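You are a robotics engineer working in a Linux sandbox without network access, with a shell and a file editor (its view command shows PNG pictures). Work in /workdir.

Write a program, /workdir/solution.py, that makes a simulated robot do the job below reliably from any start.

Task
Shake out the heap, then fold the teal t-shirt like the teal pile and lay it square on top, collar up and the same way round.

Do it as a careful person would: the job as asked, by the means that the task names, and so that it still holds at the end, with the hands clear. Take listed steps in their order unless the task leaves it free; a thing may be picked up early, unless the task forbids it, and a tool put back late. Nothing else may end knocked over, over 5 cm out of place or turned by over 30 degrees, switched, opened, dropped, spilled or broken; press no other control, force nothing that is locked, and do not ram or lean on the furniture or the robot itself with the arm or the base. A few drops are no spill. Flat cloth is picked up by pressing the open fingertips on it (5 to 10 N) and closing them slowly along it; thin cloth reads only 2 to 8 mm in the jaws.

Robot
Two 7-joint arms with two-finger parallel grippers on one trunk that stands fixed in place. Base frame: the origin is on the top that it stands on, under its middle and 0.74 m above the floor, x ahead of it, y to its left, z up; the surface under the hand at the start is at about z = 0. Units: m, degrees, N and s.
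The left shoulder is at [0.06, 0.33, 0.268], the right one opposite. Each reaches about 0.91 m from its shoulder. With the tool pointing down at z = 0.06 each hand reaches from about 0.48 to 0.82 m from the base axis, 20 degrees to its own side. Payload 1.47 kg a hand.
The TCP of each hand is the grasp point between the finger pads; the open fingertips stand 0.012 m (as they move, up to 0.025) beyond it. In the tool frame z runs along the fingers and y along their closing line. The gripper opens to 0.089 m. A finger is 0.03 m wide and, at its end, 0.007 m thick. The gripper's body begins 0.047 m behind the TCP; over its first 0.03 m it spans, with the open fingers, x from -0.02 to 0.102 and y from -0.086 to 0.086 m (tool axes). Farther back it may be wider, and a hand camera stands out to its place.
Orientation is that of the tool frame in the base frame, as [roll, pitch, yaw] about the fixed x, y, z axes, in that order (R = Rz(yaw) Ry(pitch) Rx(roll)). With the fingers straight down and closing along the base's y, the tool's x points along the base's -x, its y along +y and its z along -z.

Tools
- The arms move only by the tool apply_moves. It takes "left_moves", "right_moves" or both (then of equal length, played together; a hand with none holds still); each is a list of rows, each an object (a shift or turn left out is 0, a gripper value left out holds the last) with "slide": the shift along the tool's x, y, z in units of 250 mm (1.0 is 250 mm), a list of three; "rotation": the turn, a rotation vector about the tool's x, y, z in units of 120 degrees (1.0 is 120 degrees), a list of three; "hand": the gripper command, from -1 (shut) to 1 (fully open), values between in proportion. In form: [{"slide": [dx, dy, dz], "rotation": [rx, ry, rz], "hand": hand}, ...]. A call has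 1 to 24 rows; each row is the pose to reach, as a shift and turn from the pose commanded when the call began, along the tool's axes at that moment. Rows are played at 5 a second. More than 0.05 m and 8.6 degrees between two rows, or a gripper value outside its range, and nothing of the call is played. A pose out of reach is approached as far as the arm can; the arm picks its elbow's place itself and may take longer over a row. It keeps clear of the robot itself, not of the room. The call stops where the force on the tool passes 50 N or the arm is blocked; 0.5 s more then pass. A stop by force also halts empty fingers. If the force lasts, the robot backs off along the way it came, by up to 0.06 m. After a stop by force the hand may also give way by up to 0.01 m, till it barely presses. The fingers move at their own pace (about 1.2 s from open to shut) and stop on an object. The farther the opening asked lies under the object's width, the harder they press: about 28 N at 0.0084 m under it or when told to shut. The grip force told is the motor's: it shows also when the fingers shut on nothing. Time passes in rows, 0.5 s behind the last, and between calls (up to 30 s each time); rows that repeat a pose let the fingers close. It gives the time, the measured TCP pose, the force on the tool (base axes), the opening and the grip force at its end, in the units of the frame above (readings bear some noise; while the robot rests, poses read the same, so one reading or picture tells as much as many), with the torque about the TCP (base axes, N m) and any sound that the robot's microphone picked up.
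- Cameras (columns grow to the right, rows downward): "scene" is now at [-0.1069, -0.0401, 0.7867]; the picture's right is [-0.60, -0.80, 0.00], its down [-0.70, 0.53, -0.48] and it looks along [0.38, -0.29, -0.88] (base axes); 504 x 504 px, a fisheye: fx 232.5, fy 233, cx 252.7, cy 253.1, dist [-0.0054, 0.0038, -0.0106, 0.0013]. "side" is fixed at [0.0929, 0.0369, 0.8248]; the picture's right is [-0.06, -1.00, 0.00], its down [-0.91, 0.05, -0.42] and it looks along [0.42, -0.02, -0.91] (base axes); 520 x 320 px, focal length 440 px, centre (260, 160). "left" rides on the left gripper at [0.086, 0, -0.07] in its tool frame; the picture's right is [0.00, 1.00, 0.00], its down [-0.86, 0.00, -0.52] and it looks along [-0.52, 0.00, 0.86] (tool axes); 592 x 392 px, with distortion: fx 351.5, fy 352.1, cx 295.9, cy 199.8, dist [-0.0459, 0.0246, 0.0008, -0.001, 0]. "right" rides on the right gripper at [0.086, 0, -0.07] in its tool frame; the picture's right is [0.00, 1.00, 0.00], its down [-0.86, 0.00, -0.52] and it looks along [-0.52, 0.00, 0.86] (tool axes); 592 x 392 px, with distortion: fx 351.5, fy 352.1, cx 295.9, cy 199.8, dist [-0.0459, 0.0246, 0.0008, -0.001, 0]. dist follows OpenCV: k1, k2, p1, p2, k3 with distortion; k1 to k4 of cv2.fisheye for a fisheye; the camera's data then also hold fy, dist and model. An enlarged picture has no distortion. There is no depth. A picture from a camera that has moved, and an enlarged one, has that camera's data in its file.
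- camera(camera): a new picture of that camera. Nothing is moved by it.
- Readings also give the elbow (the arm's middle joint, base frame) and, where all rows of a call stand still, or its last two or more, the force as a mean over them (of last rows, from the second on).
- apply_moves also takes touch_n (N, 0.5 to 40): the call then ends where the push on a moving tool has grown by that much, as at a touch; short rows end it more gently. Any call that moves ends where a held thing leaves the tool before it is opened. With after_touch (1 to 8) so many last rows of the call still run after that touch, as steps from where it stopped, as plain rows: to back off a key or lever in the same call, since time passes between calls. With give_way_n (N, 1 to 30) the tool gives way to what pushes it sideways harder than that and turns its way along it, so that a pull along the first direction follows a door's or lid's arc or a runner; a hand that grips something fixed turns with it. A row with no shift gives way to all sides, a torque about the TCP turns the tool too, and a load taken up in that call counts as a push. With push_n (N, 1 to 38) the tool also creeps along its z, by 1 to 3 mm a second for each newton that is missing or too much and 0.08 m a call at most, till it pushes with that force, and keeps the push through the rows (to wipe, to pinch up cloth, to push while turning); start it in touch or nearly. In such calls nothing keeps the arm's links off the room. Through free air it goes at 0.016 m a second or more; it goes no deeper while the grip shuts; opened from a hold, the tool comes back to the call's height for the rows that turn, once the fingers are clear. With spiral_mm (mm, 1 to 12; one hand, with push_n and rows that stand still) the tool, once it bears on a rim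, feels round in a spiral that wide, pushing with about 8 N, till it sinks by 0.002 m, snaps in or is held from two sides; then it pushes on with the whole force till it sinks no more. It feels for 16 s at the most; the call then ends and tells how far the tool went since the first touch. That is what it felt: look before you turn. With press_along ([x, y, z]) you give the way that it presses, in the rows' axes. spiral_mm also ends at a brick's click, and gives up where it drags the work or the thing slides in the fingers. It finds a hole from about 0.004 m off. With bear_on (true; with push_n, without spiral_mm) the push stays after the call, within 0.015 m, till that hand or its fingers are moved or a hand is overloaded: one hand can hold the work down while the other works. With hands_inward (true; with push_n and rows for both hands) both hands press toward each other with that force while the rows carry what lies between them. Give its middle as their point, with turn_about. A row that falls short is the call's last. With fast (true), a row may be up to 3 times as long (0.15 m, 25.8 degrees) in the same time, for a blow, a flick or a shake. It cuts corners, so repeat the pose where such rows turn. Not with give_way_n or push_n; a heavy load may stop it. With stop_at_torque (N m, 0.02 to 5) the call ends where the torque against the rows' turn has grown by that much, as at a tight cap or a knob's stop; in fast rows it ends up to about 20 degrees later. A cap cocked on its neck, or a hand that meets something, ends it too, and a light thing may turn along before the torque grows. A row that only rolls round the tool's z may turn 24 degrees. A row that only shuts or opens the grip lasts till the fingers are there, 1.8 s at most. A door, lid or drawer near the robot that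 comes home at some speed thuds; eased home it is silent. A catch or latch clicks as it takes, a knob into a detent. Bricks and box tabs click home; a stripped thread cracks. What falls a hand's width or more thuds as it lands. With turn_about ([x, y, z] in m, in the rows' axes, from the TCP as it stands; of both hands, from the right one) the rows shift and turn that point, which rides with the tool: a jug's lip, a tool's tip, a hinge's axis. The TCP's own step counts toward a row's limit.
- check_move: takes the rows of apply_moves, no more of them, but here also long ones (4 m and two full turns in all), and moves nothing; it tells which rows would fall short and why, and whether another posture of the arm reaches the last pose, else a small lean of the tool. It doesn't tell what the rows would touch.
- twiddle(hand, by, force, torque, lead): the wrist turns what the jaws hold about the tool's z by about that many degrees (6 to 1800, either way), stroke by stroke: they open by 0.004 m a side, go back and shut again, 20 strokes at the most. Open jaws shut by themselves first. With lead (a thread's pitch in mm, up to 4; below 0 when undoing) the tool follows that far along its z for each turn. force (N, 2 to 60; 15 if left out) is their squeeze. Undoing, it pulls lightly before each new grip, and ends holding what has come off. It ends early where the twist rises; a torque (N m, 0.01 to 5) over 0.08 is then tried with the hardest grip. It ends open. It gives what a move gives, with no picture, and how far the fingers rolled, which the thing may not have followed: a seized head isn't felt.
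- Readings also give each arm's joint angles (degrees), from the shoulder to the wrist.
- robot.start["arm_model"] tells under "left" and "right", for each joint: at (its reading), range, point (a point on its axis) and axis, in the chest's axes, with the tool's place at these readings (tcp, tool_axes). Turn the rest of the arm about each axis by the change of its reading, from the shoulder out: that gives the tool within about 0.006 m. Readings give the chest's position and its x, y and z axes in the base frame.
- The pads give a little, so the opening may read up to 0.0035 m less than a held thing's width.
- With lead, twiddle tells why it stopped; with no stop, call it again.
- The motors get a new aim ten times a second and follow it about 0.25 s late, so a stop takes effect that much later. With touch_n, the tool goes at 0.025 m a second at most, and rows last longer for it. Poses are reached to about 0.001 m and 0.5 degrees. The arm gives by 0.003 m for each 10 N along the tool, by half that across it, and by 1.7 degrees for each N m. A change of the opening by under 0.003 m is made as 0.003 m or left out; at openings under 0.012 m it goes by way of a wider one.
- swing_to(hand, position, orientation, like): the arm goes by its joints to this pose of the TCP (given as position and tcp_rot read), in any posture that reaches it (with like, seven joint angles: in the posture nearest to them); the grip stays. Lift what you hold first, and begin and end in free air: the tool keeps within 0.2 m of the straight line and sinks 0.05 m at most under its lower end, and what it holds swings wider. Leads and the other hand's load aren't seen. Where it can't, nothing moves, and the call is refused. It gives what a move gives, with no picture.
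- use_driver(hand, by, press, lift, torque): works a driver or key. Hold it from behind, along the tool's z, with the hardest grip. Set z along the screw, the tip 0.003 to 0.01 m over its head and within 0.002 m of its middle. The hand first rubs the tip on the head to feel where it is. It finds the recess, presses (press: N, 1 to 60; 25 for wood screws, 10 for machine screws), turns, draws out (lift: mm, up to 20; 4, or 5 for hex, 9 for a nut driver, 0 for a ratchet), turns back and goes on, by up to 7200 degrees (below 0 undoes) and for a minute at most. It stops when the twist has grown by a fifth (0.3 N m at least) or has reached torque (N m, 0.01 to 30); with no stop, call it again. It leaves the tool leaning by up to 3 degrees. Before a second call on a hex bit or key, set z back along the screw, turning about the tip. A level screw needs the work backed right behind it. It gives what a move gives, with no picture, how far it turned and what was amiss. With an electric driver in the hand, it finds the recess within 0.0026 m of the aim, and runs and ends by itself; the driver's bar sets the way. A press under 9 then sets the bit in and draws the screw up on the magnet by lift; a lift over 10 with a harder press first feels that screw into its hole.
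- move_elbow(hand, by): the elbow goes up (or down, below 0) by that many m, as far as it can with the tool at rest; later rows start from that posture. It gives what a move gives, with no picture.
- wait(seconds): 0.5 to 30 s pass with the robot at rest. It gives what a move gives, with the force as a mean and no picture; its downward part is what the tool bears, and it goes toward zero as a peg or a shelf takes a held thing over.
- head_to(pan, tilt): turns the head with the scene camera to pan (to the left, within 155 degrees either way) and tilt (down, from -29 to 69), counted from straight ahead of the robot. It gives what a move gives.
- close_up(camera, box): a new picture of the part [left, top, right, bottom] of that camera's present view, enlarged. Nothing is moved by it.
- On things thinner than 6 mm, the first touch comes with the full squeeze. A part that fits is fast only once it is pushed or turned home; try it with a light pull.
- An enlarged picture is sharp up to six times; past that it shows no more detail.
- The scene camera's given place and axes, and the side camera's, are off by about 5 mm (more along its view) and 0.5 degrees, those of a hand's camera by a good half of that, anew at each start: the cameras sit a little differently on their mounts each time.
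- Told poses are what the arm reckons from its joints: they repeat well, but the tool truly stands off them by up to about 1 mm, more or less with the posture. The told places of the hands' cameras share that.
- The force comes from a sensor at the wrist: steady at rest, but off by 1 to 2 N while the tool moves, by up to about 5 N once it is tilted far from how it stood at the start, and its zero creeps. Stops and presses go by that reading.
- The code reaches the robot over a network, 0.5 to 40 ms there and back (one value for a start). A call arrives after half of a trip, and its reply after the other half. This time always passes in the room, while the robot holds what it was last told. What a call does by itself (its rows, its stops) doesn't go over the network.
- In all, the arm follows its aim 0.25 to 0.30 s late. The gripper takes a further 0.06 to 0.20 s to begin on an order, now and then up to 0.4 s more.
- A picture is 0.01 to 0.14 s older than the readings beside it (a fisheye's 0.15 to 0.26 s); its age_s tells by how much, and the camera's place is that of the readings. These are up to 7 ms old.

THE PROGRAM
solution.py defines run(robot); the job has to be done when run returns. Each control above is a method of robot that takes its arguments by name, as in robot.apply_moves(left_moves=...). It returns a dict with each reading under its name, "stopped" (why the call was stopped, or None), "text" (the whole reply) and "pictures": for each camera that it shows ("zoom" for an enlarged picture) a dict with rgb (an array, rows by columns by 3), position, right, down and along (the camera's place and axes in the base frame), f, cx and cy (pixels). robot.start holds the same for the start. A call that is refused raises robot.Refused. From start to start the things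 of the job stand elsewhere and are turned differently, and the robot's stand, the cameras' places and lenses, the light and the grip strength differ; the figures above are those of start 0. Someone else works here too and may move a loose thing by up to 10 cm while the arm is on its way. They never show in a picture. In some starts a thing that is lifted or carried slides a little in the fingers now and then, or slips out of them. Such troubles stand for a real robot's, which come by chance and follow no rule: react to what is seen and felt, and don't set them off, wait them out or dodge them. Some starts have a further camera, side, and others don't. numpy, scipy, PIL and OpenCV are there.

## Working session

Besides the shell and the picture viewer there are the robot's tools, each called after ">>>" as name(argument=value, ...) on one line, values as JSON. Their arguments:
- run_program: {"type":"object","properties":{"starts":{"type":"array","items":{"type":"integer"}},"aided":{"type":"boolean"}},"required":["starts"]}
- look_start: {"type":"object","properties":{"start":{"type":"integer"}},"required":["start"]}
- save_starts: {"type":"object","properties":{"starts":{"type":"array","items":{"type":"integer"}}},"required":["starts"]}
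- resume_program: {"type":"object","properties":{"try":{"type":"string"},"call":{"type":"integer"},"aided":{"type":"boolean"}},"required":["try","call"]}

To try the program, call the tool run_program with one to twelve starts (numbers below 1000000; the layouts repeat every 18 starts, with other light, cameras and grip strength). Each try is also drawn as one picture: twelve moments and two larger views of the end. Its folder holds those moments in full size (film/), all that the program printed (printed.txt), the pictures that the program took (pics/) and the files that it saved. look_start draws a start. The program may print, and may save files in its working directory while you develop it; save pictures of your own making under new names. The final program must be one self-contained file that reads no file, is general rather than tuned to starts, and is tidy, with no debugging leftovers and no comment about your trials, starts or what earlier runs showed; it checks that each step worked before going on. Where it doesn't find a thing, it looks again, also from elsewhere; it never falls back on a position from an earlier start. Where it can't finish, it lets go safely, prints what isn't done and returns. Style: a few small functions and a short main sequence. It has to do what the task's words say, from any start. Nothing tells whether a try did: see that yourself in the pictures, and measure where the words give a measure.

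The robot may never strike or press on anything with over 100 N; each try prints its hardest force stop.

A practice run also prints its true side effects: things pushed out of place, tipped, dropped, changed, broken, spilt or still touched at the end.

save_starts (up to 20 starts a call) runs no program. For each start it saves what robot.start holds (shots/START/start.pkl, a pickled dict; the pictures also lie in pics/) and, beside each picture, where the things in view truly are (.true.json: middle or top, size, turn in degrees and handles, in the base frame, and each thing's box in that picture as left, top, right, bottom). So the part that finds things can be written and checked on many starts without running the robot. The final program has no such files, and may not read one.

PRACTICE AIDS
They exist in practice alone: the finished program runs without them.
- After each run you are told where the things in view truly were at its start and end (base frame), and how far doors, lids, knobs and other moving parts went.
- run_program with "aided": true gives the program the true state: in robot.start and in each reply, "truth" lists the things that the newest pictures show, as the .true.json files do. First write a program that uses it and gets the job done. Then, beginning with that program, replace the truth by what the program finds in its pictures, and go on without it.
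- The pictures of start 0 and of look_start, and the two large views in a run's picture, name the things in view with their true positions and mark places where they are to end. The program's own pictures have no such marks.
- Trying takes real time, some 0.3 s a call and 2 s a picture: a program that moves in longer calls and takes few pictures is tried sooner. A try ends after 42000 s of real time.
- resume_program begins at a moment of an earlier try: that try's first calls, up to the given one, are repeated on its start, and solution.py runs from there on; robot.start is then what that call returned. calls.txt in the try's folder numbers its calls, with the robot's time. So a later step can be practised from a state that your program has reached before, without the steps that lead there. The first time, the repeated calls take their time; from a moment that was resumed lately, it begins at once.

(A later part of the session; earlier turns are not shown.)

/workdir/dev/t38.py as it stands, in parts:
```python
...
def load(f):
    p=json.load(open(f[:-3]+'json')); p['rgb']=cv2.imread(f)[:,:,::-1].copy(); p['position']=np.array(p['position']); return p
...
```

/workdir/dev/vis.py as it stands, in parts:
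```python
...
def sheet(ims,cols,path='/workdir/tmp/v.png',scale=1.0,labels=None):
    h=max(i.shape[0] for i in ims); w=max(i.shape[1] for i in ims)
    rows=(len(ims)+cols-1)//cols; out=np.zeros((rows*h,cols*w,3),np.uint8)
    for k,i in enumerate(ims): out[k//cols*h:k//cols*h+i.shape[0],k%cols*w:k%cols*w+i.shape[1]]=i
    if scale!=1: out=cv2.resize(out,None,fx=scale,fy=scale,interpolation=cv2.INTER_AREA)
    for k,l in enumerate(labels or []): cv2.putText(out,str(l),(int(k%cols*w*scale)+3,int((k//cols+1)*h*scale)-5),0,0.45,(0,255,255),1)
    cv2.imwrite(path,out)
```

>>> run_program(starts=[600012,600013,600014,600015,600016,600017,600018,600019,600020,600021,600022,600023])

```text
start 600012: the program ran to its end; ended at 191 s after 100 calls; force stops 0; side effects: none; picture: runs/039_start600012/film.png
truly, at the start (base frame, m): teal t-shirt middle [0.441, -0.067, 0.032], its own corners (two of the hem, then the upper outer ends) [[0.445, -0.146, 0.001], [0.436, -0.074, 0.001], [0.539, -0.018, 0.001], [0.364, -0.122, 0.001]], the middle of its top edge [0.463, 0.017, 0.005], 21% lying open; folded teal t-shirt middle [0.304, 0.184, 0.031], turned -110.0 degrees; folded teal t-shirt middle [0.303, 0.191, 0.01], turned -113.0 degrees; laundry tray middle [0.619, 0.245, 0.03], turned -90.0 degrees; storm peg middle [0.36, 0.37, 0.008], turned -82.0 degrees; storm peg middle [0.42, 0.37, 0.008], turned -100.0 degrees
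truly, at the end (base frame, m): teal t-shirt middle [0.301, 0.187, 0.056], its own corners (two of the hem, then the upper outer ends) [[0.408, 0.214, 0.046], [0.342, 0.102, 0.05], [0.327, 0.149, 0.051], [0.36, 0.181, 0.062]], the middle of its top edge [0.413, 0.151, 0.042], 29% lying open; folded orange shorts middle [0.329, -0.624, 0.024], turned -89.0 degrees; storm peg middle [0.36, 0.37, 0.008], turned -82.0 degrees; folded orange shorts middle [0.31, -0.627, 0.008], turned -91.0 degrees; peg tin middle [0.25, 0.37, 0.02], turned -90.0 degrees; storm peg middle [0.42, 0.37, 0.008], turned -100.0 degrees; folded teal t-shirt middle [0.304, 0.184, 0.031], turned -110.0 degrees; folded teal t-shirt middle [0.303, 0.191, 0.01], turned -113.0 degrees; orange shorts middle [0.614, -0.599, 0.038], its own corners (two of the hem, then the upper outer ends) [[0.568, -0.589, 0.005], [0.577, -0.719, 0.005], [0.682, -0.717, 0.01], [0.707, -0.569, 0.006]], the middle of its top edge [0.634, -0.675, 0.005], 18% lying open; laundry tray middle [0.62, -0.62, 0.03], turned -90.0 degrees; laundry tray middle [0.619, 0.245, 0.03], turned -90.0 degrees
The shirt lies folded on the pile.

start 600013: the program ran to its end; ended at 179 s after 100 calls; force stops 0; side effects: none; picture: runs/039_start600013/film.png
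truly, at the start (base frame, m): teal t-shirt middle [0.441, 0.033, 0.032], its own corners (two of the hem, then the upper outer ends) [[0.445, -0.046, 0.001], [0.436, 0.026, 0.001], [0.539, 0.082, 0.001], [0.364, -0.022, 0.001]], the middle of its top edge [0.463, 0.117, 0.005], 21% lying open; folded teal t-shirt middle [0.32, 0.274, 0.031], turned -91.0 degrees; folded teal t-shirt middle [0.318, 0.276, 0.01], turned -93.0 degrees; storm peg middle [0.36, 0.47, 0.008], turned -82.0 degrees; laundry tray middle [0.597, 0.339, 0.03], turned -88.0 degrees; storm peg middle [0.42, 0.47, 0.008], turned -100.0 degrees; peg tin middle [0.25, 0.47, 0.02], turned -90.0 degrees
truly, at the end (base frame, m): teal t-shirt middle [0.314, 0.272, 0.055], its own corners (two of the hem, then the upper outer ends) [[0.385, 0.305, 0.056], [0.384, 0.197, 0.056], [0.377, 0.249, 0.052], [0.365, 0.272, 0.071]], the middle of its top edge [0.431, 0.277, 0.043], 30% lying open; folded orange shorts middle [0.329, -0.524, 0.024], turned -89.0 degrees; folded orange shorts middle [0.309, -0.527, 0.008], turned -91.0 degrees; storm peg middle [0.36, 0.47, 0.008], turned -82.0 degrees; peg tin middle [0.25, 0.47, 0.02], turned -90.0 degrees; folded teal t-shirt middle [0.32, 0.274, 0.031], turned -91.0 degrees; storm peg middle [0.42, 0.47, 0.008], turned -100.0 degrees; folded teal t-shirt middle [0.318, 0.276, 0.01], turned -93.0 degrees; orange shorts middle [0.613, -0.5, 0.038], its own corners (two of the hem, then the upper outer ends) [[0.568, -0.489, 0.005], [0.577, -0.619, 0.005], [0.681, -0.618, 0.01], [0.707, -0.47, 0.006]], the middle of its top edge [0.634, -0.575, 0.005], 18% lying open; laundry tray middle [0.597, 0.339, 0.03], turned -88.0 degrees; laundry tray middle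 [0.62, -0.52, 0.03], turned -90.0 degrees
The shirt lies folded on the pile.

start 600014: the program ran to its end; ended at 185 s after 99 calls; force stops 0; side effects: none; picture: runs/039_start600014/film.png
truly, at the start (base frame, m): teal t-shirt middle [0.441, -0.067, 0.032], its own corners (two of the hem, then the upper outer ends) [[0.445, -0.146, 0.001], [0.436, -0.074, 0.001], [0.539, -0.018, 0.001], [0.364, -0.122, 0.001]], the middle of its top edge [0.463, 0.017, 0.005], 21% lying open; folded teal t-shirt middle [0.328, 0.176, 0.031], turned -85.0 degrees; folded teal t-shirt middle [0.328, 0.182, 0.01], turned -87.0 degrees; laundry tray middle [0.62, 0.26, 0.03], turned -90.0 degrees; storm peg middle [0.36, 0.37, 0.008], turned -82.0 degrees; storm peg middle [0.42, 0.37, 0.008], turned -100.0 degrees
truly, at the end (base frame, m): teal t-shirt middle [0.325, 0.172, 0.059], its own corners (two of the hem, then the upper outer ends) [[0.395, 0.211, 0.044], [0.401, 0.171, 0.053], [0.377, 0.148, 0.07], [0.379, 0.167, 0.055]], the middle of its top edge [0.437, 0.178, 0.043], 26% lying open; folded orange shorts middle [0.329, -0.624, 0.024], turned -89.0 degrees; storm peg middle [0.36, 0.37, 0.008], turned -82.0 degrees; folded orange shorts middle [0.309, -0.627, 0.008], turned -91.0 degrees; peg tin middle [0.25, 0.37, 0.02], turned -90.0 degrees; storm peg middle [0.42, 0.37, 0.008], turned -100.0 degrees; folded teal t-shirt middle [0.328, 0.176, 0.031], turned -85.0 degrees; folded teal t-shirt middle [0.328, 0.182, 0.01], turned -87.0 degrees; orange shorts middle [0.613, -0.6, 0.038], its own corners (two of the hem, then the upper outer ends) [[0.568, -0.589, 0.005], [0.577, -0.719, 0.005], [0.681, -0.718, 0.01], [0.707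, -0.57, 0.006]], the middle of its top edge [0.634, -0.675, 0.005], 18% lying open; laundry tray middle [0.62, -0.62, 0.03], turned -90.0 degrees; laundry tray middle [0.62, 0.26, 0.03], turned -90.0 degrees
The shirt lies folded on the pile.

start 600015: the program ran to its end; ended at 168 s after 98 calls; force stops 0; side effects: none; picture: runs/039_start600015/film.png
truly, at the start (base frame, m): teal t-shirt middle [0.459, -0.073, 0.032], its own corners (two of the hem, then the upper outer ends) [[0.455, 0.006, 0.001], [0.464, -0.066, 0.001], [0.361, -0.123, 0.001], [0.536, -0.018, 0.001]], the middle of its top edge [0.437, -0.157, 0.005], 20% lying open; folded teal t-shirt middle [0.306, 0.182, 0.031], turned -103.0 degrees; folded teal t-shirt middle [0.304, 0.184, 0.01], turned -105.0 degrees; laundry tray middle [0.61, 0.212, 0.03], turned -91.0 degrees; storm peg middle [0.36, 0.37, 0.008], turned -82.0 degrees; storm peg middle [0.42, 0.37, 0.008], turned -100.0 degrees; peg tin middle [0.25, 0.37, 0.02], turned -90.0 degrees
truly, at the end (base frame, m): teal t-shirt middle [0.301, 0.186, 0.053], its own corners (two of the hem, then the upper outer ends) [[0.409, 0.249, 0.051], [0.384, 0.125, 0.051], [0.357, 0.156, 0.049], [0.358, 0.185, 0.047]], the middle of its top edge [0.406, 0.153, 0.043], 30% lying open; folded orange shorts middle [0.329, -0.624, 0.024], turned -89.0 degrees; storm peg middle [0.36, 0.37, 0.008], turned -82.0 degrees; folded orange shorts middle [0.309, -0.627, 0.008], turned -91.0 degrees; peg tin middle [0.25, 0.37, 0.02], turned -90.0 degrees; storm peg middle [0.42, 0.37, 0.008], turned -100.0 degrees; folded teal t-shirt middle [0.306, 0.182, 0.031], turned -103.0 degrees; folded teal t-shirt middle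 [0.304, 0.184, 0.01], turned -105.0 degrees; orange shorts middle [0.613, -0.6, 0.038], its own corners (two of the hem, then the upper outer ends) [[0.568, -0.589, 0.005], [0.577, -0.719, 0.005], [0.681, -0.718, 0.01], [0.707, -0.57, 0.006]], the middle of its top edge [0.634, -0.675, 0.005], 18% lying open; laundry tray middle [0.62, -0.62, 0.03], turned -90.0 degrees
The shirt lies folded on the pile.

start 600016: the program ran to its end; ended at 187 s after 100 calls; force stops 0; side effects: none; picture: runs/039_start600016/film.png
truly, at the start (base frame, m): teal t-shirt middle [0.441, -0.067, 0.032], its own corners (two of the hem, then the upper outer ends) [[0.445, -0.146, 0.001], [0.436, -0.074, 0.001], [0.539, -0.018, 0.001], [0.364, -0.122, 0.001]], the middle of its top edge [0.463, 0.017, 0.005], 21% lying open; folded teal t-shirt middle [0.325, 0.172, 0.031], turned -97.0 degrees; folded teal t-shirt middle [0.323, 0.169, 0.01], turned -100.0 degrees; storm peg middle [0.36, 0.37, 0.008], turned -82.0 degrees; storm peg middle [0.42, 0.37, 0.008], turned -100.0 degrees; laundry tray middle [0.61, 0.237, 0.03], turned -92.0 degrees; peg tin middle [0.25, 0.37, 0.02], turned -90.0 degrees
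truly, at the end (base frame, m): teal t-shirt middle [0.313, 0.175, 0.057], its own corners (two of the hem, then the upper outer ends) [[0.417, 0.22, 0.049], [0.361, 0.128, 0.065], [0.372, 0.162, 0.058], [0.345, 0.175, 0.072]], the middle of its top edge [0.418, 0.162, 0.043], 28% lying open; folded orange shorts middle [0.329, -0.624, 0.024], turned -89.0 degrees; storm peg middle [0.36, 0.37, 0.008], turned -82.0 degrees; folded orange shorts middle [0.309, -0.627, 0.008], turned -91.0 degrees; peg tin middle [0.25, 0.37, 0.02], turned -90.0 degrees; storm peg middle [0.42, 0.37, 0.008], turned -100.0 degrees; folded teal t-shirt middle [0.325, 0.172, 0.031], turned -97.0 degrees; folded teal t-shirt middle [0.323, 0.169, 0.01], turned -100.0 degrees; orange shorts middle [0.613, -0.6, 0.038], its own corners (two of the hem, then the upper outer ends) [[0.568, -0.589, 0.005], [0.577, -0.719, 0.005], [0.681, -0.718, 0.01], [0.707, -0.57, 0.006]], the middle of its top edge [0.634, -0.675, 0.005], 18% lying open; laundry tray middle [0.62, -0.62, 0.03], turned -90.0 degrees; laundry tray middle [0.61, 0.237, 0.03], turned -92.0 degrees
The shirt lies folded on the pile.

start 600017: the program ran to its end; ended at 167 s after 99 calls; force stops 0; side effects: none; picture: runs/039_start600017/film.png
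truly, at the start (base frame, m): teal t-shirt middle [0.441, -0.067, 0.032], its own corners (two of the hem, then the upper outer ends) [[0.445, -0.146, 0.001], [0.436, -0.074, 0.001], [0.539, -0.018, 0.001], [0.364, -0.122, 0.001]], the middle of its top edge [0.463, 0.017, 0.005], 21% lying open; folded teal t-shirt middle [0.288, 0.194, 0.031], turned -97.0 degrees; folded teal t-shirt middle [0.287, 0.191, 0.01], turned -100.0 degrees; storm peg middle [0.36, 0.37, 0.008], turned -82.0 degrees; storm peg middle [0.42, 0.37, 0.008], turned -100.0 degrees; laundry tray middle [0.61, 0.256, 0.03], turned -89.0 degrees; peg tin middle [0.25, 0.37, 0.02], turned -90.0 degrees
truly, at the end (base frame, m): teal t-shirt middle [0.279, 0.192, 0.055], its own corners (two of the hem, then the upper outer ends) [[0.378, 0.23, 0.046], [0.356, 0.143, 0.052], [0.316, 0.163, 0.064], [0.351, 0.196, 0.048]], the middle of its top edge [0.388, 0.157, 0.043], 29% lying open; folded orange shorts middle [0.329, -0.624, 0.024], turned -89.0 degrees; storm peg middle [0.36, 0.37, 0.008], turned -82.0 degrees; folded orange shorts middle [0.309, -0.627, 0.008], turned -91.0 degrees; peg tin middle [0.25, 0.37, 0.02], turned -90.0 degrees; storm peg middle [0.42, 0.37, 0.008], turned -100.0 degrees; folded teal t-shirt middle [0.288, 0.194, 0.031], turned -97.0 degrees; folded teal t-shirt middle [0.287, 0.191, 0.01], turned -100.0 degrees; orange shorts middle [0.613, -0.6, 0.038], its own corners (two of the hem, then the upper outer ends) [[0.568, -0.589, 0.005], [0.577, -0.719, 0.005], [0.681, -0.718, 0.01], [0.707, -0.57, 0.006]], the middle of its top edge [0.634, -0.675, 0.005], 18% lying open; laundry tray middle [0.62, -0.62, 0.03], turned -90.0 degrees; laundry tray middle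 [0.61, 0.256, 0.03], turned -89.0 degrees
Not done: the shirt is on the pile, but it sticks out by 2.3 cm

start 600018: the program ran to its end; ended at 167 s after 99 calls; force stops 0; side effects: none; picture: runs/039_start600018/film.png
truly, at the start (base frame, m): teal t-shirt middle [0.391, -0.017, 0.032], its own corners (two of the hem, then the upper outer ends) [[0.395, -0.096, 0.001], [0.386, -0.024, 0.001], [0.489, 0.032, 0.001], [0.314, -0.072, 0.001]], the middle of its top edge [0.413, 0.067, 0.005], 21% lying open; folded teal t-shirt middle [0.293, 0.237, 0.031], turned -76.0 degrees; folded teal t-shirt middle [0.292, 0.246, 0.01], turned -78.0 degrees; laundry tray middle [0.57, 0.31, 0.03], turned -90.0 degrees; storm peg middle [0.37, 0.42, 0.008], turned -100.0 degrees; storm peg middle [0.31, 0.42, 0.008], turned -82.0 degrees; peg tin middle [0.2, 0.42, 0.02], turned -90.0 degrees
truly, at the end (base frame, m): teal t-shirt middle [0.287, 0.238, 0.055], its own corners (two of the hem, then the upper outer ends) [[0.359, 0.299, 0.048], [0.361, 0.213, 0.059], [0.329, 0.246, 0.059], [0.346, 0.224, 0.05]], the middle of its top edge [0.4, 0.268, 0.043], 28% lying open; folded orange shorts middle [0.279, -0.574, 0.024], turned -89.0 degrees; storm peg middle [0.31, 0.42, 0.008], turned -82.0 degrees; storm peg middle [0.37, 0.42, 0.008], turned -100.0 degrees; folded orange shorts middle [0.259, -0.577, 0.008], turned -91.0 degrees; peg tin middle [0.2, 0.42, 0.02], turned -90.0 degrees; folded teal t-shirt middle [0.293, 0.237, 0.031], turned -76.0 degrees; folded teal t-shirt middle [0.292, 0.246, 0.01], turned -78.0 degrees; orange shorts middle [0.563, -0.55, 0.038], its own corners (two of the hem, then the upper outer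 ends) [[0.518, -0.539, 0.005], [0.527, -0.669, 0.005], [0.631, -0.668, 0.01], [0.657, -0.52, 0.006]], the middle of its top edge [0.584, -0.625, 0.005], 18% lying open; laundry tray middle [0.57, -0.57, 0.03], turned -90.0 degrees; laundry tray middle [0.57, 0.31, 0.03], turned -90.0 degrees
The shirt lies folded on the pile.

start 600019: the program ran to its end; ended at 186 s after 100 calls; force stops 0; side effects: none; picture: runs/039_start600019/film.png
truly, at the start (base frame, m): teal t-shirt middle [0.441, 0.033, 0.032], its own corners (two of the hem, then the upper outer ends) [[0.445, -0.046, 0.001], [0.436, 0.026, 0.001], [0.539, 0.082, 0.001], [0.364, -0.022, 0.001]], the middle of its top edge [0.463, 0.117, 0.005], 21% lying open; folded teal t-shirt middle [0.284, 0.28, 0.031], turned -94.0 degrees; folded teal t-shirt middle [0.283, 0.279, 0.01], turned -97.0 degrees; laundry tray middle [0.6, 0.337, 0.03], turned -88.0 degrees; storm peg middle [0.42, 0.47, 0.008], turned -100.0 degrees; storm peg middle [0.36, 0.47, 0.008], turned -82.0 degrees; peg tin middle [0.25, 0.47, 0.02], turned -90.0 degrees
truly, at the end (base frame, m): teal t-shirt middle [0.278, 0.282, 0.055], its own corners (two of the hem, then the upper outer ends) [[0.367, 0.313, 0.047], [0.337, 0.248, 0.06], [0.309, 0.252, 0.061], [0.318, 0.287, 0.048]], the middle of its top edge [0.392, 0.281, 0.043], 28% lying open; folded orange shorts middle [0.329, -0.524, 0.024], turned -89.0 degrees; folded orange shorts middle [0.309, -0.527, 0.008], turned -91.0 degrees; storm peg middle [0.36, 0.47, 0.008], turned -82.0 degrees; peg tin middle [0.25, 0.47, 0.02], turned -90.0 degrees; folded teal t-shirt middle [0.284, 0.28, 0.031], turned -94.0 degrees; storm peg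 middle [0.42, 0.47, 0.008], turned -100.0 degrees; folded teal t-shirt middle [0.283, 0.279, 0.01], turned -97.0 degrees; orange shorts middle [0.613, -0.5, 0.038], its own corners (two of the hem, then the upper outer ends) [[0.568, -0.489, 0.005], [0.577, -0.619, 0.005], [0.681, -0.618, 0.01], [0.707, -0.47, 0.006]], the middle of its top edge [0.634, -0.575, 0.005], 18% lying open; laundry tray middle [0.6, 0.337, 0.03], turned -88.0 degrees; laundry tray middle [0.62, -0.52, 0.03], turned -90.0 degrees
The shirt lies folded on the pile.

start 600020: the program ran to its end; ended at 185 s after 100 calls; force stops 0; side effects: none; picture: runs/039_start600020/film.png
truly, at the start (base frame, m): teal t-shirt middle [0.441, -0.067, 0.032], its own corners (two of the hem, then the upper outer ends) [[0.445, -0.146, 0.001], [0.436, -0.074, 0.001], [0.539, -0.018, 0.001], [0.364, -0.122, 0.001]], the middle of its top edge [0.463, 0.017, 0.005], 21% lying open; folded teal t-shirt middle [0.302, 0.167, 0.031], turned -69.0 degrees; folded teal t-shirt middle [0.3, 0.171, 0.01], turned -71.0 degrees; storm peg middle [0.36, 0.37, 0.008], turned -82.0 degrees; storm peg middle [0.42, 0.37, 0.008], turned -100.0 degrees; laundry tray middle [0.603, 0.247, 0.03], turned -93.0 degrees; peg tin middle [0.25, 0.37, 0.02], turned -90.0 degrees
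truly, at the end (base frame, m): teal t-shirt middle [0.297, 0.169, 0.055], its own corners (two of the hem, then the upper outer ends) [[0.338, 0.271, 0.047], [0.396, 0.149, 0.052], [0.348, 0.159, 0.057], [0.35, 0.2, 0.046]], the middle of its top edge [0.41, 0.204, 0.043], 29% lying open; folded orange shorts middle [0.329, -0.624, 0.024], turned -89.0 degrees; storm peg middle [0.36, 0.37, 0.008], turned -82.0 degrees; folded orange shorts middle [0.309, -0.627, 0.008], turned -91.0 degrees; peg tin middle [0.25, 0.37, 0.02], turned -90.0 degrees; storm peg middle [0.42, 0.37, 0.008], turned -100.0 degrees; folded teal t-shirt middle [0.302, 0.167, 0.031], turned -69.0 degrees; folded teal t-shirt middle [0.3, 0.171, 0.01], turned -71.0 degrees; orange shorts middle [0.613, -0.6, 0.038], its own corners (two of the hem, then the upper outer ends) [[0.568, -0.589, 0.005], [0.577, -0.719, 0.005], [0.681, -0.718, 0.01], [0.707, -0.57, 0.006]], the middle of its top edge [0.634, -0.675, 0.005], 18% lying open; laundry tray middle [0.62, -0.62, 0.03], turned -90.0 degrees; laundry tray middle [0.603, 0.247, 0.03], turned -93.0 degrees
The shirt lies folded on the pile.

start 600021: the program ran to its end; ended at 174 s after 100 calls; force stops 0; side effects: none; picture: runs/039_start600021/film.png
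truly, at the start (base frame, m): teal t-shirt middle [0.441, -0.067, 0.032], its own corners (two of the hem, then the upper outer ends) [[0.445, -0.146, 0.001], [0.436, -0.074, 0.001], [0.539, -0.018, 0.001], [0.364, -0.122, 0.001]], the middle of its top edge [0.463, 0.017, 0.005], 21% lying open; folded teal t-shirt middle [0.326, 0.198, 0.031], turned -89.0 degrees; folded teal t-shirt middle [0.325, 0.201, 0.01], turned -92.0 degrees; laundry tray middle [0.593, 0.233, 0.03], turned -88.0 degrees; storm peg middle [0.36, 0.37, 0.008], turned -82.0 degrees; storm peg middle [0.42, 0.37, 0.008], turned -100.0 degrees; peg tin middle [0.25, 0.37, 0.02], turned -90.0 degrees
truly, at the end (base frame, m): teal t-shirt middle [0.319, 0.203, 0.056], its own corners (two of the hem, then the upper outer ends) [[0.377, 0.264, 0.048], [0.412, 0.133, 0.046], [0.38, 0.185, 0.053], [0.352, 0.208, 0.056]], the middle of its top edge [0.433, 0.211, 0.043], 28% lying open; folded orange shorts middle [0.329, -0.624, 0.024], turned -89.0 degrees; storm peg middle [0.36, 0.37, 0.008], turned -82.0 degrees; folded orange shorts middle [0.309, -0.627, 0.008], turned -91.0 degrees; peg tin middle [0.25, 0.37, 0.02], turned -90.0 degrees; storm peg middle [0.42, 0.37, 0.008], turned -100.0 degrees; folded teal t-shirt middle [0.326, 0.198, 0.031], turned -89.0 degrees; folded teal t-shirt middle [0.325, 0.201, 0.01], turned -92.0 degrees; orange shorts middle [0.613, -0.6, 0.038], its own corners (two of the hem, then the upper outer ends) [[0.568, -0.589, 0.005], [0.577, -0.719, 0.005], [0.681, -0.718, 0.01], [0.707, -0.57, 0.006]], the middle of its top edge [0.634, -0.675, 0.005], 18% lying open; laundry tray middle [0.62, -0.62, 0.03], turned -90.0 degrees; laundry tray middle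 [0.593, 0.233, 0.03], turned -88.0 degrees
The shirt lies folded on the pile.

start 600022: the program ran to its end; ended at 184 s after 99 calls; force stops 0; side effects: none; picture: runs/039_start600022/film.png
truly, at the start (base frame, m): teal t-shirt middle [0.441, -0.067, 0.032], its own corners (two of the hem, then the upper outer ends) [[0.445, -0.146, 0.001], [0.436, -0.074, 0.001], [0.539, -0.018, 0.001], [0.364, -0.122, 0.001]], the middle of its top edge [0.463, 0.017, 0.005], 21% lying open; folded teal t-shirt middle [0.344, 0.176, 0.031], turned -83.0 degrees; folded teal t-shirt middle [0.344, 0.184, 0.01], turned -85.0 degrees; storm peg middle [0.36, 0.37, 0.008], turned -82.0 degrees; storm peg middle [0.42, 0.37, 0.008], turned -100.0 degrees; laundry tray middle [0.615, 0.244, 0.03], turned -91.0 degrees; peg tin middle [0.25, 0.37, 0.02], turned -90.0 degrees
truly, at the end (base frame, m): teal t-shirt middle [0.339, 0.177, 0.056], its own corners (two of the hem, then the upper outer ends) [[0.412, 0.225, 0.053], [0.434, 0.139, 0.045], [0.396, 0.16, 0.056], [0.369, 0.199, 0.058]], the middle of its top edge [0.446, 0.19, 0.043], 28% lying open; folded orange shorts middle [0.329, -0.624, 0.024], turned -89.0 degrees; storm peg middle [0.36, 0.37, 0.008], turned -82.0 degrees; folded orange shorts middle [0.309, -0.627, 0.008], turned -91.0 degrees; peg tin middle [0.25, 0.37, 0.02], turned -90.0 degrees; storm peg middle [0.42, 0.37, 0.008], turned -100.0 degrees; folded teal t-shirt middle [0.344, 0.176, 0.031], turned -83.0 degrees; folded teal t-shirt middle [0.344, 0.184, 0.01], turned -85.0 degrees; orange shorts middle [0.613, -0.6, 0.038], its own corners (two of the hem, then the upper outer ends) [[0.568, -0.589,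 0.005], [0.577, -0.719, 0.005], [0.681, -0.718, 0.01], [0.707, -0.57, 0.006]], the middle of its top edge [0.634, -0.675, 0.005], 18% lying open; laundry tray middle [0.62, -0.62, 0.03], turned -90.0 degrees; laundry tray middle [0.615, 0.244, 0.03], turned -91.0 degrees
The shirt lies folded on the pile.

start 600023: the program ran to its end; ended at 177 s after 98 calls; force stops 0; side effects: none; picture: runs/039_start600023/film.png
truly, at the start (base frame, m): teal t-shirt middle [0.459, -0.073, 0.032], its own corners (two of the hem, then the upper outer ends) [[0.455, 0.006, 0.001], [0.464, -0.066, 0.001], [0.361, -0.123, 0.001], [0.536, -0.018, 0.001]], the middle of its top edge [0.437, -0.157, 0.005], 20% lying open; folded teal t-shirt middle [0.324, 0.196, 0.031], turned -103.0 degrees; folded teal t-shirt middle [0.323, 0.197, 0.01], turned -106.0 degrees; folded orange shorts middle [0.329, -0.624, 0.024], turned -89.0 degrees; orange shorts middle [0.613, -0.6, 0.038], its own corners (two of the hem, then the upper outer ends) [[0.568, -0.589, 0.005], [0.577, -0.719, 0.005], [0.681, -0.718, 0.01], [0.707, -0.57, 0.006]], the middle of its top edge [0.634, -0.675, 0.005], 18% lying open; folded orange shorts middle [0.309, -0.627, 0.008], turned -91.0 degrees; laundry tray middle [0.62, -0.62, 0.03], turned -90.0 degrees; storm peg middle [0.36, 0.37, 0.008], turned -82.0 degrees; storm peg middle [0.42, 0.37, 0.008], turned -100.0 degrees; laundry tray middle [0.607, 0.254, 0.03], turned -89.0 degrees; peg tin middle [0.25, 0.37, 0.02], turned -90.0 degrees
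truly, at the end (base frame, m): teal t-shirt middle [0.318, 0.197, 0.056], its own corners (two of the hem, then the upper outer ends) [[0.407, 0.237, 0.046], [0.387, 0.144, 0.048], [0.358, 0.156, 0.06], [0.357, 0.201, 0.058]], the middle of its top edge [0.429, 0.169, 0.043], 28% lying open; folded orange shorts middle [0.329, -0.624, 0.024], turned -89.0 degrees; storm peg middle [0.36, 0.37, 0.008], turned -82.0 degrees; folded orange shorts middle [0.309, -0.627, 0.008], turned -91.0 degrees; peg tin middle [0.25, 0.37, 0.02], turned -90.0 degrees; storm peg middle [0.42, 0.37, 0.008], turned -100.0 degrees; folded teal t-shirt middle [0.324, 0.196, 0.031], turned -103.0 degrees; folded teal t-shirt middle [0.323, 0.197, 0.01], turned -106.0 degrees; orange shorts middle [0.613, -0.6, 0.038], its own corners (two of the hem, then the upper outer ends) [[0.568, -0.589, 0.005], [0.577, -0.719, 0.005], [0.681, -0.718, 0.01], [0.707, -0.57, 0.006]], the middle of its top edge [0.634, -0.675, 0.005], 18% lying open; laundry tray middle [0.62, -0.62, 0.03], turned -90.0 degrees; laundry tray middle [0.607, 0.254, 0.03], turned -89.0 degrees
The shirt lies folded on the pile.
```

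```bash
cd /workdir; python dev/t20.py 039
```

```text
039_start600012 pile 215x179 u +123/-114 v far +100/-97 near +87/-88 box 234x197 turn +1.2 fill 0.88 print +2 +6
039_start600013 pile 212x174 u +122/-110 v far +101/-103 near +83/-89 box 230x204 turn +1.1 fill 0.87 print +3 -0
039_start600014 pile 212x176 u +119/-108 v far +84/-89 near +82/-78 box 226x173 turn -1.3 fill 0.91 print +3 -1
039_start600015 pile 215x178 u +116/-115 v far +104/-105 near +89/-87 box 228x210 turn +1.0 fill 0.86 print +0 -7
039_start600016 pile 215x178 u +108/-118 v far +100/-98 near +83/-83 box 226x198 turn +1.1 fill 0.87 print -9 -0
039_start600017 pile 215x177 u +117/-116 v far +93/-112 near +84/-92 box 230x205 turn -2.9 fill 0.86 print -4 -8
039_start600018 pile 218x179 u +125/-115 v far +94/-88 near +86/-81 box 239x182 turn -0.8 fill 0.90 print +5 +7
039_start600019 pile 215x178 u +123/-111 v far +98/-92 near +85/-82 box 234x188 turn +3.4 fill 0.89 print +4 +3
039_start600020 pile 217x180 u +125/-114 v far +108/-93 near +84/-84 box 239x201 turn +0.9 fill 0.86 print +4 +0
039_start600021 pile 213x176 u +121/-110 v far +99/-96 near +87/-79 box 229x196 turn +1.4 fill 0.86 print +0 +1
039_start600022 pile 215x178 u +125/-111 v far +93/-93 near +86/-81 box 233x186 turn +1.7 fill 0.89 print +5 +1
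039_start600023 pile 216x179 u +123/-114 v far +96/-94 near +85/-89 box 234x190 turn +2.2 fill 0.89 print +5 -5
```

View /workdir/tmp/v.png

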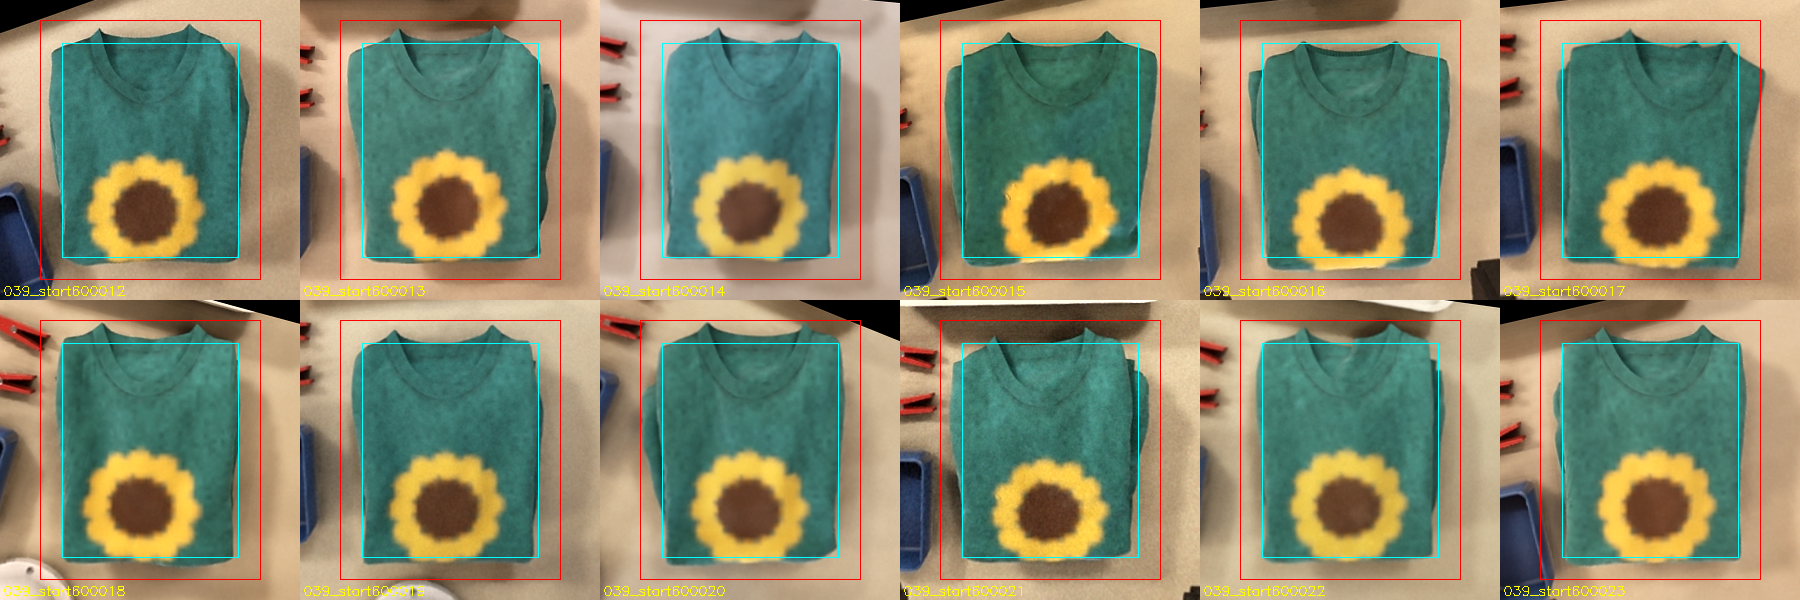

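```bash
cd /workdir; cat dev/pat.py; grep -h "PAT\|pat" runs/028_start0/log.txt | head; cat runs/039_start600017/calls.txt | tail -32 | tr '\n' ';'; python dev/t42.py 039 | head -12
```

```text
def square_up(job, variant):
    arms, pile = job.arms, job.pile
    out = {h: SIDE[h] * way(pile.heading + 90) for h in HANDS}
    lean = 10

    def beside(h, along, face, z):
        """The hand with the face of its fingertips that far from the pile's middle line."""
        p = at(pile.middle + along * way(pile.heading) + (face + 0.007) * out[h], TIP + pile.height + z)
        tilt = -lean * out[h]
        tilt = tilt + needed_lean(h, p, tilt)
        return to(p - at(TIP * np.radians(tilt), 0), yaws[h], tilt, 0)

    yaws = {h: arms.best_yaw(h, pile.heading + 90, [(pile.middle + 0.11 * out[h], 0)]) for h in HANDS}
    print('yaws', yaws, {h: arms.pose[h][3] for h in HANDS})
    wide, half = pile.width / 2 + 0.04, pile.width / 2
    arms.move(FAST, **{h: [to(at(arms.pose[h], max(0.2, arms.pose[h][2]))), beside(h, 0.07, wide + 0.02, 0.13), beside(h, 0.07, wide, 0.06), to()] for h in HANDS})
    for along in (0.07, 0.03):
        if variant == 1:
            path = [(wide, -0.006), (half + 0.007, -0.006)]
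        else:
            path = [(wide - 0.015, -0.006), (half + 0.012, -0.006), (half + 0.007, 0.01), (half - 0.004, 0.01)]
        arms.move(0.08, **{h: [beside(h, along, v, z) for v, z in path] + [to()] for h in HANDS})
        job.eyes.head()
        arms.move(0.08, **{h: [beside(h, along, half + 0.025, path[-1][1])] for h in HANDS})
    arms.move(0.25, **{h: [beside(h, 0.03, wide, 0.13)] for h in HANDS})

def faults(job):
    for variant in (1, 2):
        STATE['robot'].tag = 'before%d' % variant; print('== before', variant)
        print(_faults(job))
        STATE['robot'].close_up(camera='scene', box=pile_box(job.pile))
        STATE['robot'].tag = 'pat%d' % variant; print('== pat', variant)
        try:
            for h in HANDS: job.arms.swing(h, READY[h], 180 * SIDE[h])
            square_up(job, variant)
        except Trouble as t:
            print('Trying pat:', t); let_go(job.arms)
    job.arms.park(['left'])
    job.arms.move(FAST, right=to(at(job.pile.middle - 0.15 * way(job.pile.heading + 90), 0.22), job.arms.best_yaw('right', job.pile.heading, [(job.pile.middle, 0)], -way(job.pile.heading + 90)), (0, 0)))
    side_view(job, 'peek'); STATE['robot'].tag = 'stack_faults'; print('== stack_faults')
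    return _faults(job)
== pat 1
== pat 2
68 111.0 s camera;69 112.8 s apply_moves;70 116.4 s apply_moves;71 119.9 s apply_moves;72 122.0 s apply_moves;73 124.4 s apply_moves;74 125.8 s apply_moves;75 128.1 s apply_moves;76 128.1 s close_up;77 131.2 s swing_to;78 134.1 s swing_to;79 135.4 s apply_moves;80 135.4 s camera;81 135.5 s camera;82 136.5 s apply_moves;83 137.4 s apply_moves;84 140.2 s apply_moves;85 143.7 s apply_moves;86 147.1 s apply_moves;87 150.0 s apply_moves;88 150.1 s close_up;89 153.4 s apply_moves;90 154.5 s apply_moves;91 155.5 s apply_moves;92 156.7 s apply_moves;93 158.5 s apply_moves;94 160.0 s apply_moves;95 162.0 s apply_moves;96 164.4 s swing_to;97 165.5 s apply_moves;98 165.5 s camera;99 167.5 s apply_moves;039_start600012    +5.9   +1.5   -0.8   +5.6   -0.0   -0.2   +0.4   +2.0   +2.1   +1.8   +0.3  -19.7   +0.0
039_start600013    +4.0   -1.0   -3.0   -0.1   -0.0   -0.1   -1.4   -5.1   +3.0   +0.9   +2.5   +0.0   +0.0
039_start600014    -9.5   -2.2   +1.9   -1.5   -0.7   +0.7   -0.0   -2.0   +3.8   +0.8   -1.4   +5.7   +0.0
039_start600015    -6.8   -0.7   +1.3   -7.0   -1.8   +1.4   -0.9   -7.4   +1.2   +0.5   -1.5  -12.5   +0.0
039_start600016    +2.1   +1.3   -0.1   -0.4   -1.4   +1.9   -0.3   -6.6   +4.2   +1.8   -1.7   -6.5   +0.0
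039_start600017   -17.3   -9.8   -3.8   -7.9   -1.7   +1.8   -0.5   -6.8   +0.3   +1.2   +1.0   -7.1   +0.0
039_start600018    +1.0   +2.9   +2.5   +7.2   -0.5   +0.5   +0.6   +1.0   +2.4   +2.7   +1.6  +15.5   +0.0
039_start600019    +6.1   +3.1   +1.6   +3.2   -0.3   +0.5   +0.5   +0.6   +0.1   -2.1   -1.0   -3.4   +0.0
039_start600020    -6.2   +7.1   +0.1   +0.1   -0.4   +0.4   -0.3   -2.4   +2.6   -0.3   -0.6  +22.2   +0.0
039_start600021    +9.9   +1.4   +4.1   +1.5   -0.9   +0.9   -1.4   -8.2   +1.8   +2.5   +0.6   +1.2   +0.0
039_start600022    +2.4   -0.0   +2.7   +0.7   -1.2   +1.5   +0.2   -3.3   +1.3   +0.5   -0.7   +8.5   +0.0
039_start600023    -2.4   +0.7   -2.1   -4.9   -1.6   +1.4   -0.4   -5.5   +2.0   -0.1   -2.0  -13.1   +0.0
numpy/lib/_function_base_impl.py:3065: RuntimeWarning: invalid value encountered in divide
  c /= stddev[:, None]
numpy/lib/_function_base_impl.py:3066: RuntimeWarning: invalid value encountered in divide
  c /= stddev[None, :]
```

```bash
cd /workdir; python - <<'EOF'
import sys,glob,pickle,numpy as np,cv2; sys.path.insert(0,'/workdir/dev'); import vis
ims=[];lab=[]
for d in sorted(glob.glob('/workdir/runs/038*/'))[:9]:
    p=pickle.load(open(glob.glob(d+'*peek_right.pkl')[0],'rb'))[0]
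    im=p['rgb'][:,:,::-1]; im=np.clip(im*min(2.5,220/np.percentile(im,90)),0,255).astype(np.uint8)
    ims.append(im[:300]); lab.append(d[14:-1])
vis.sheet(ims,3,labels=lab)
EOF
```

```text
(no output)
```

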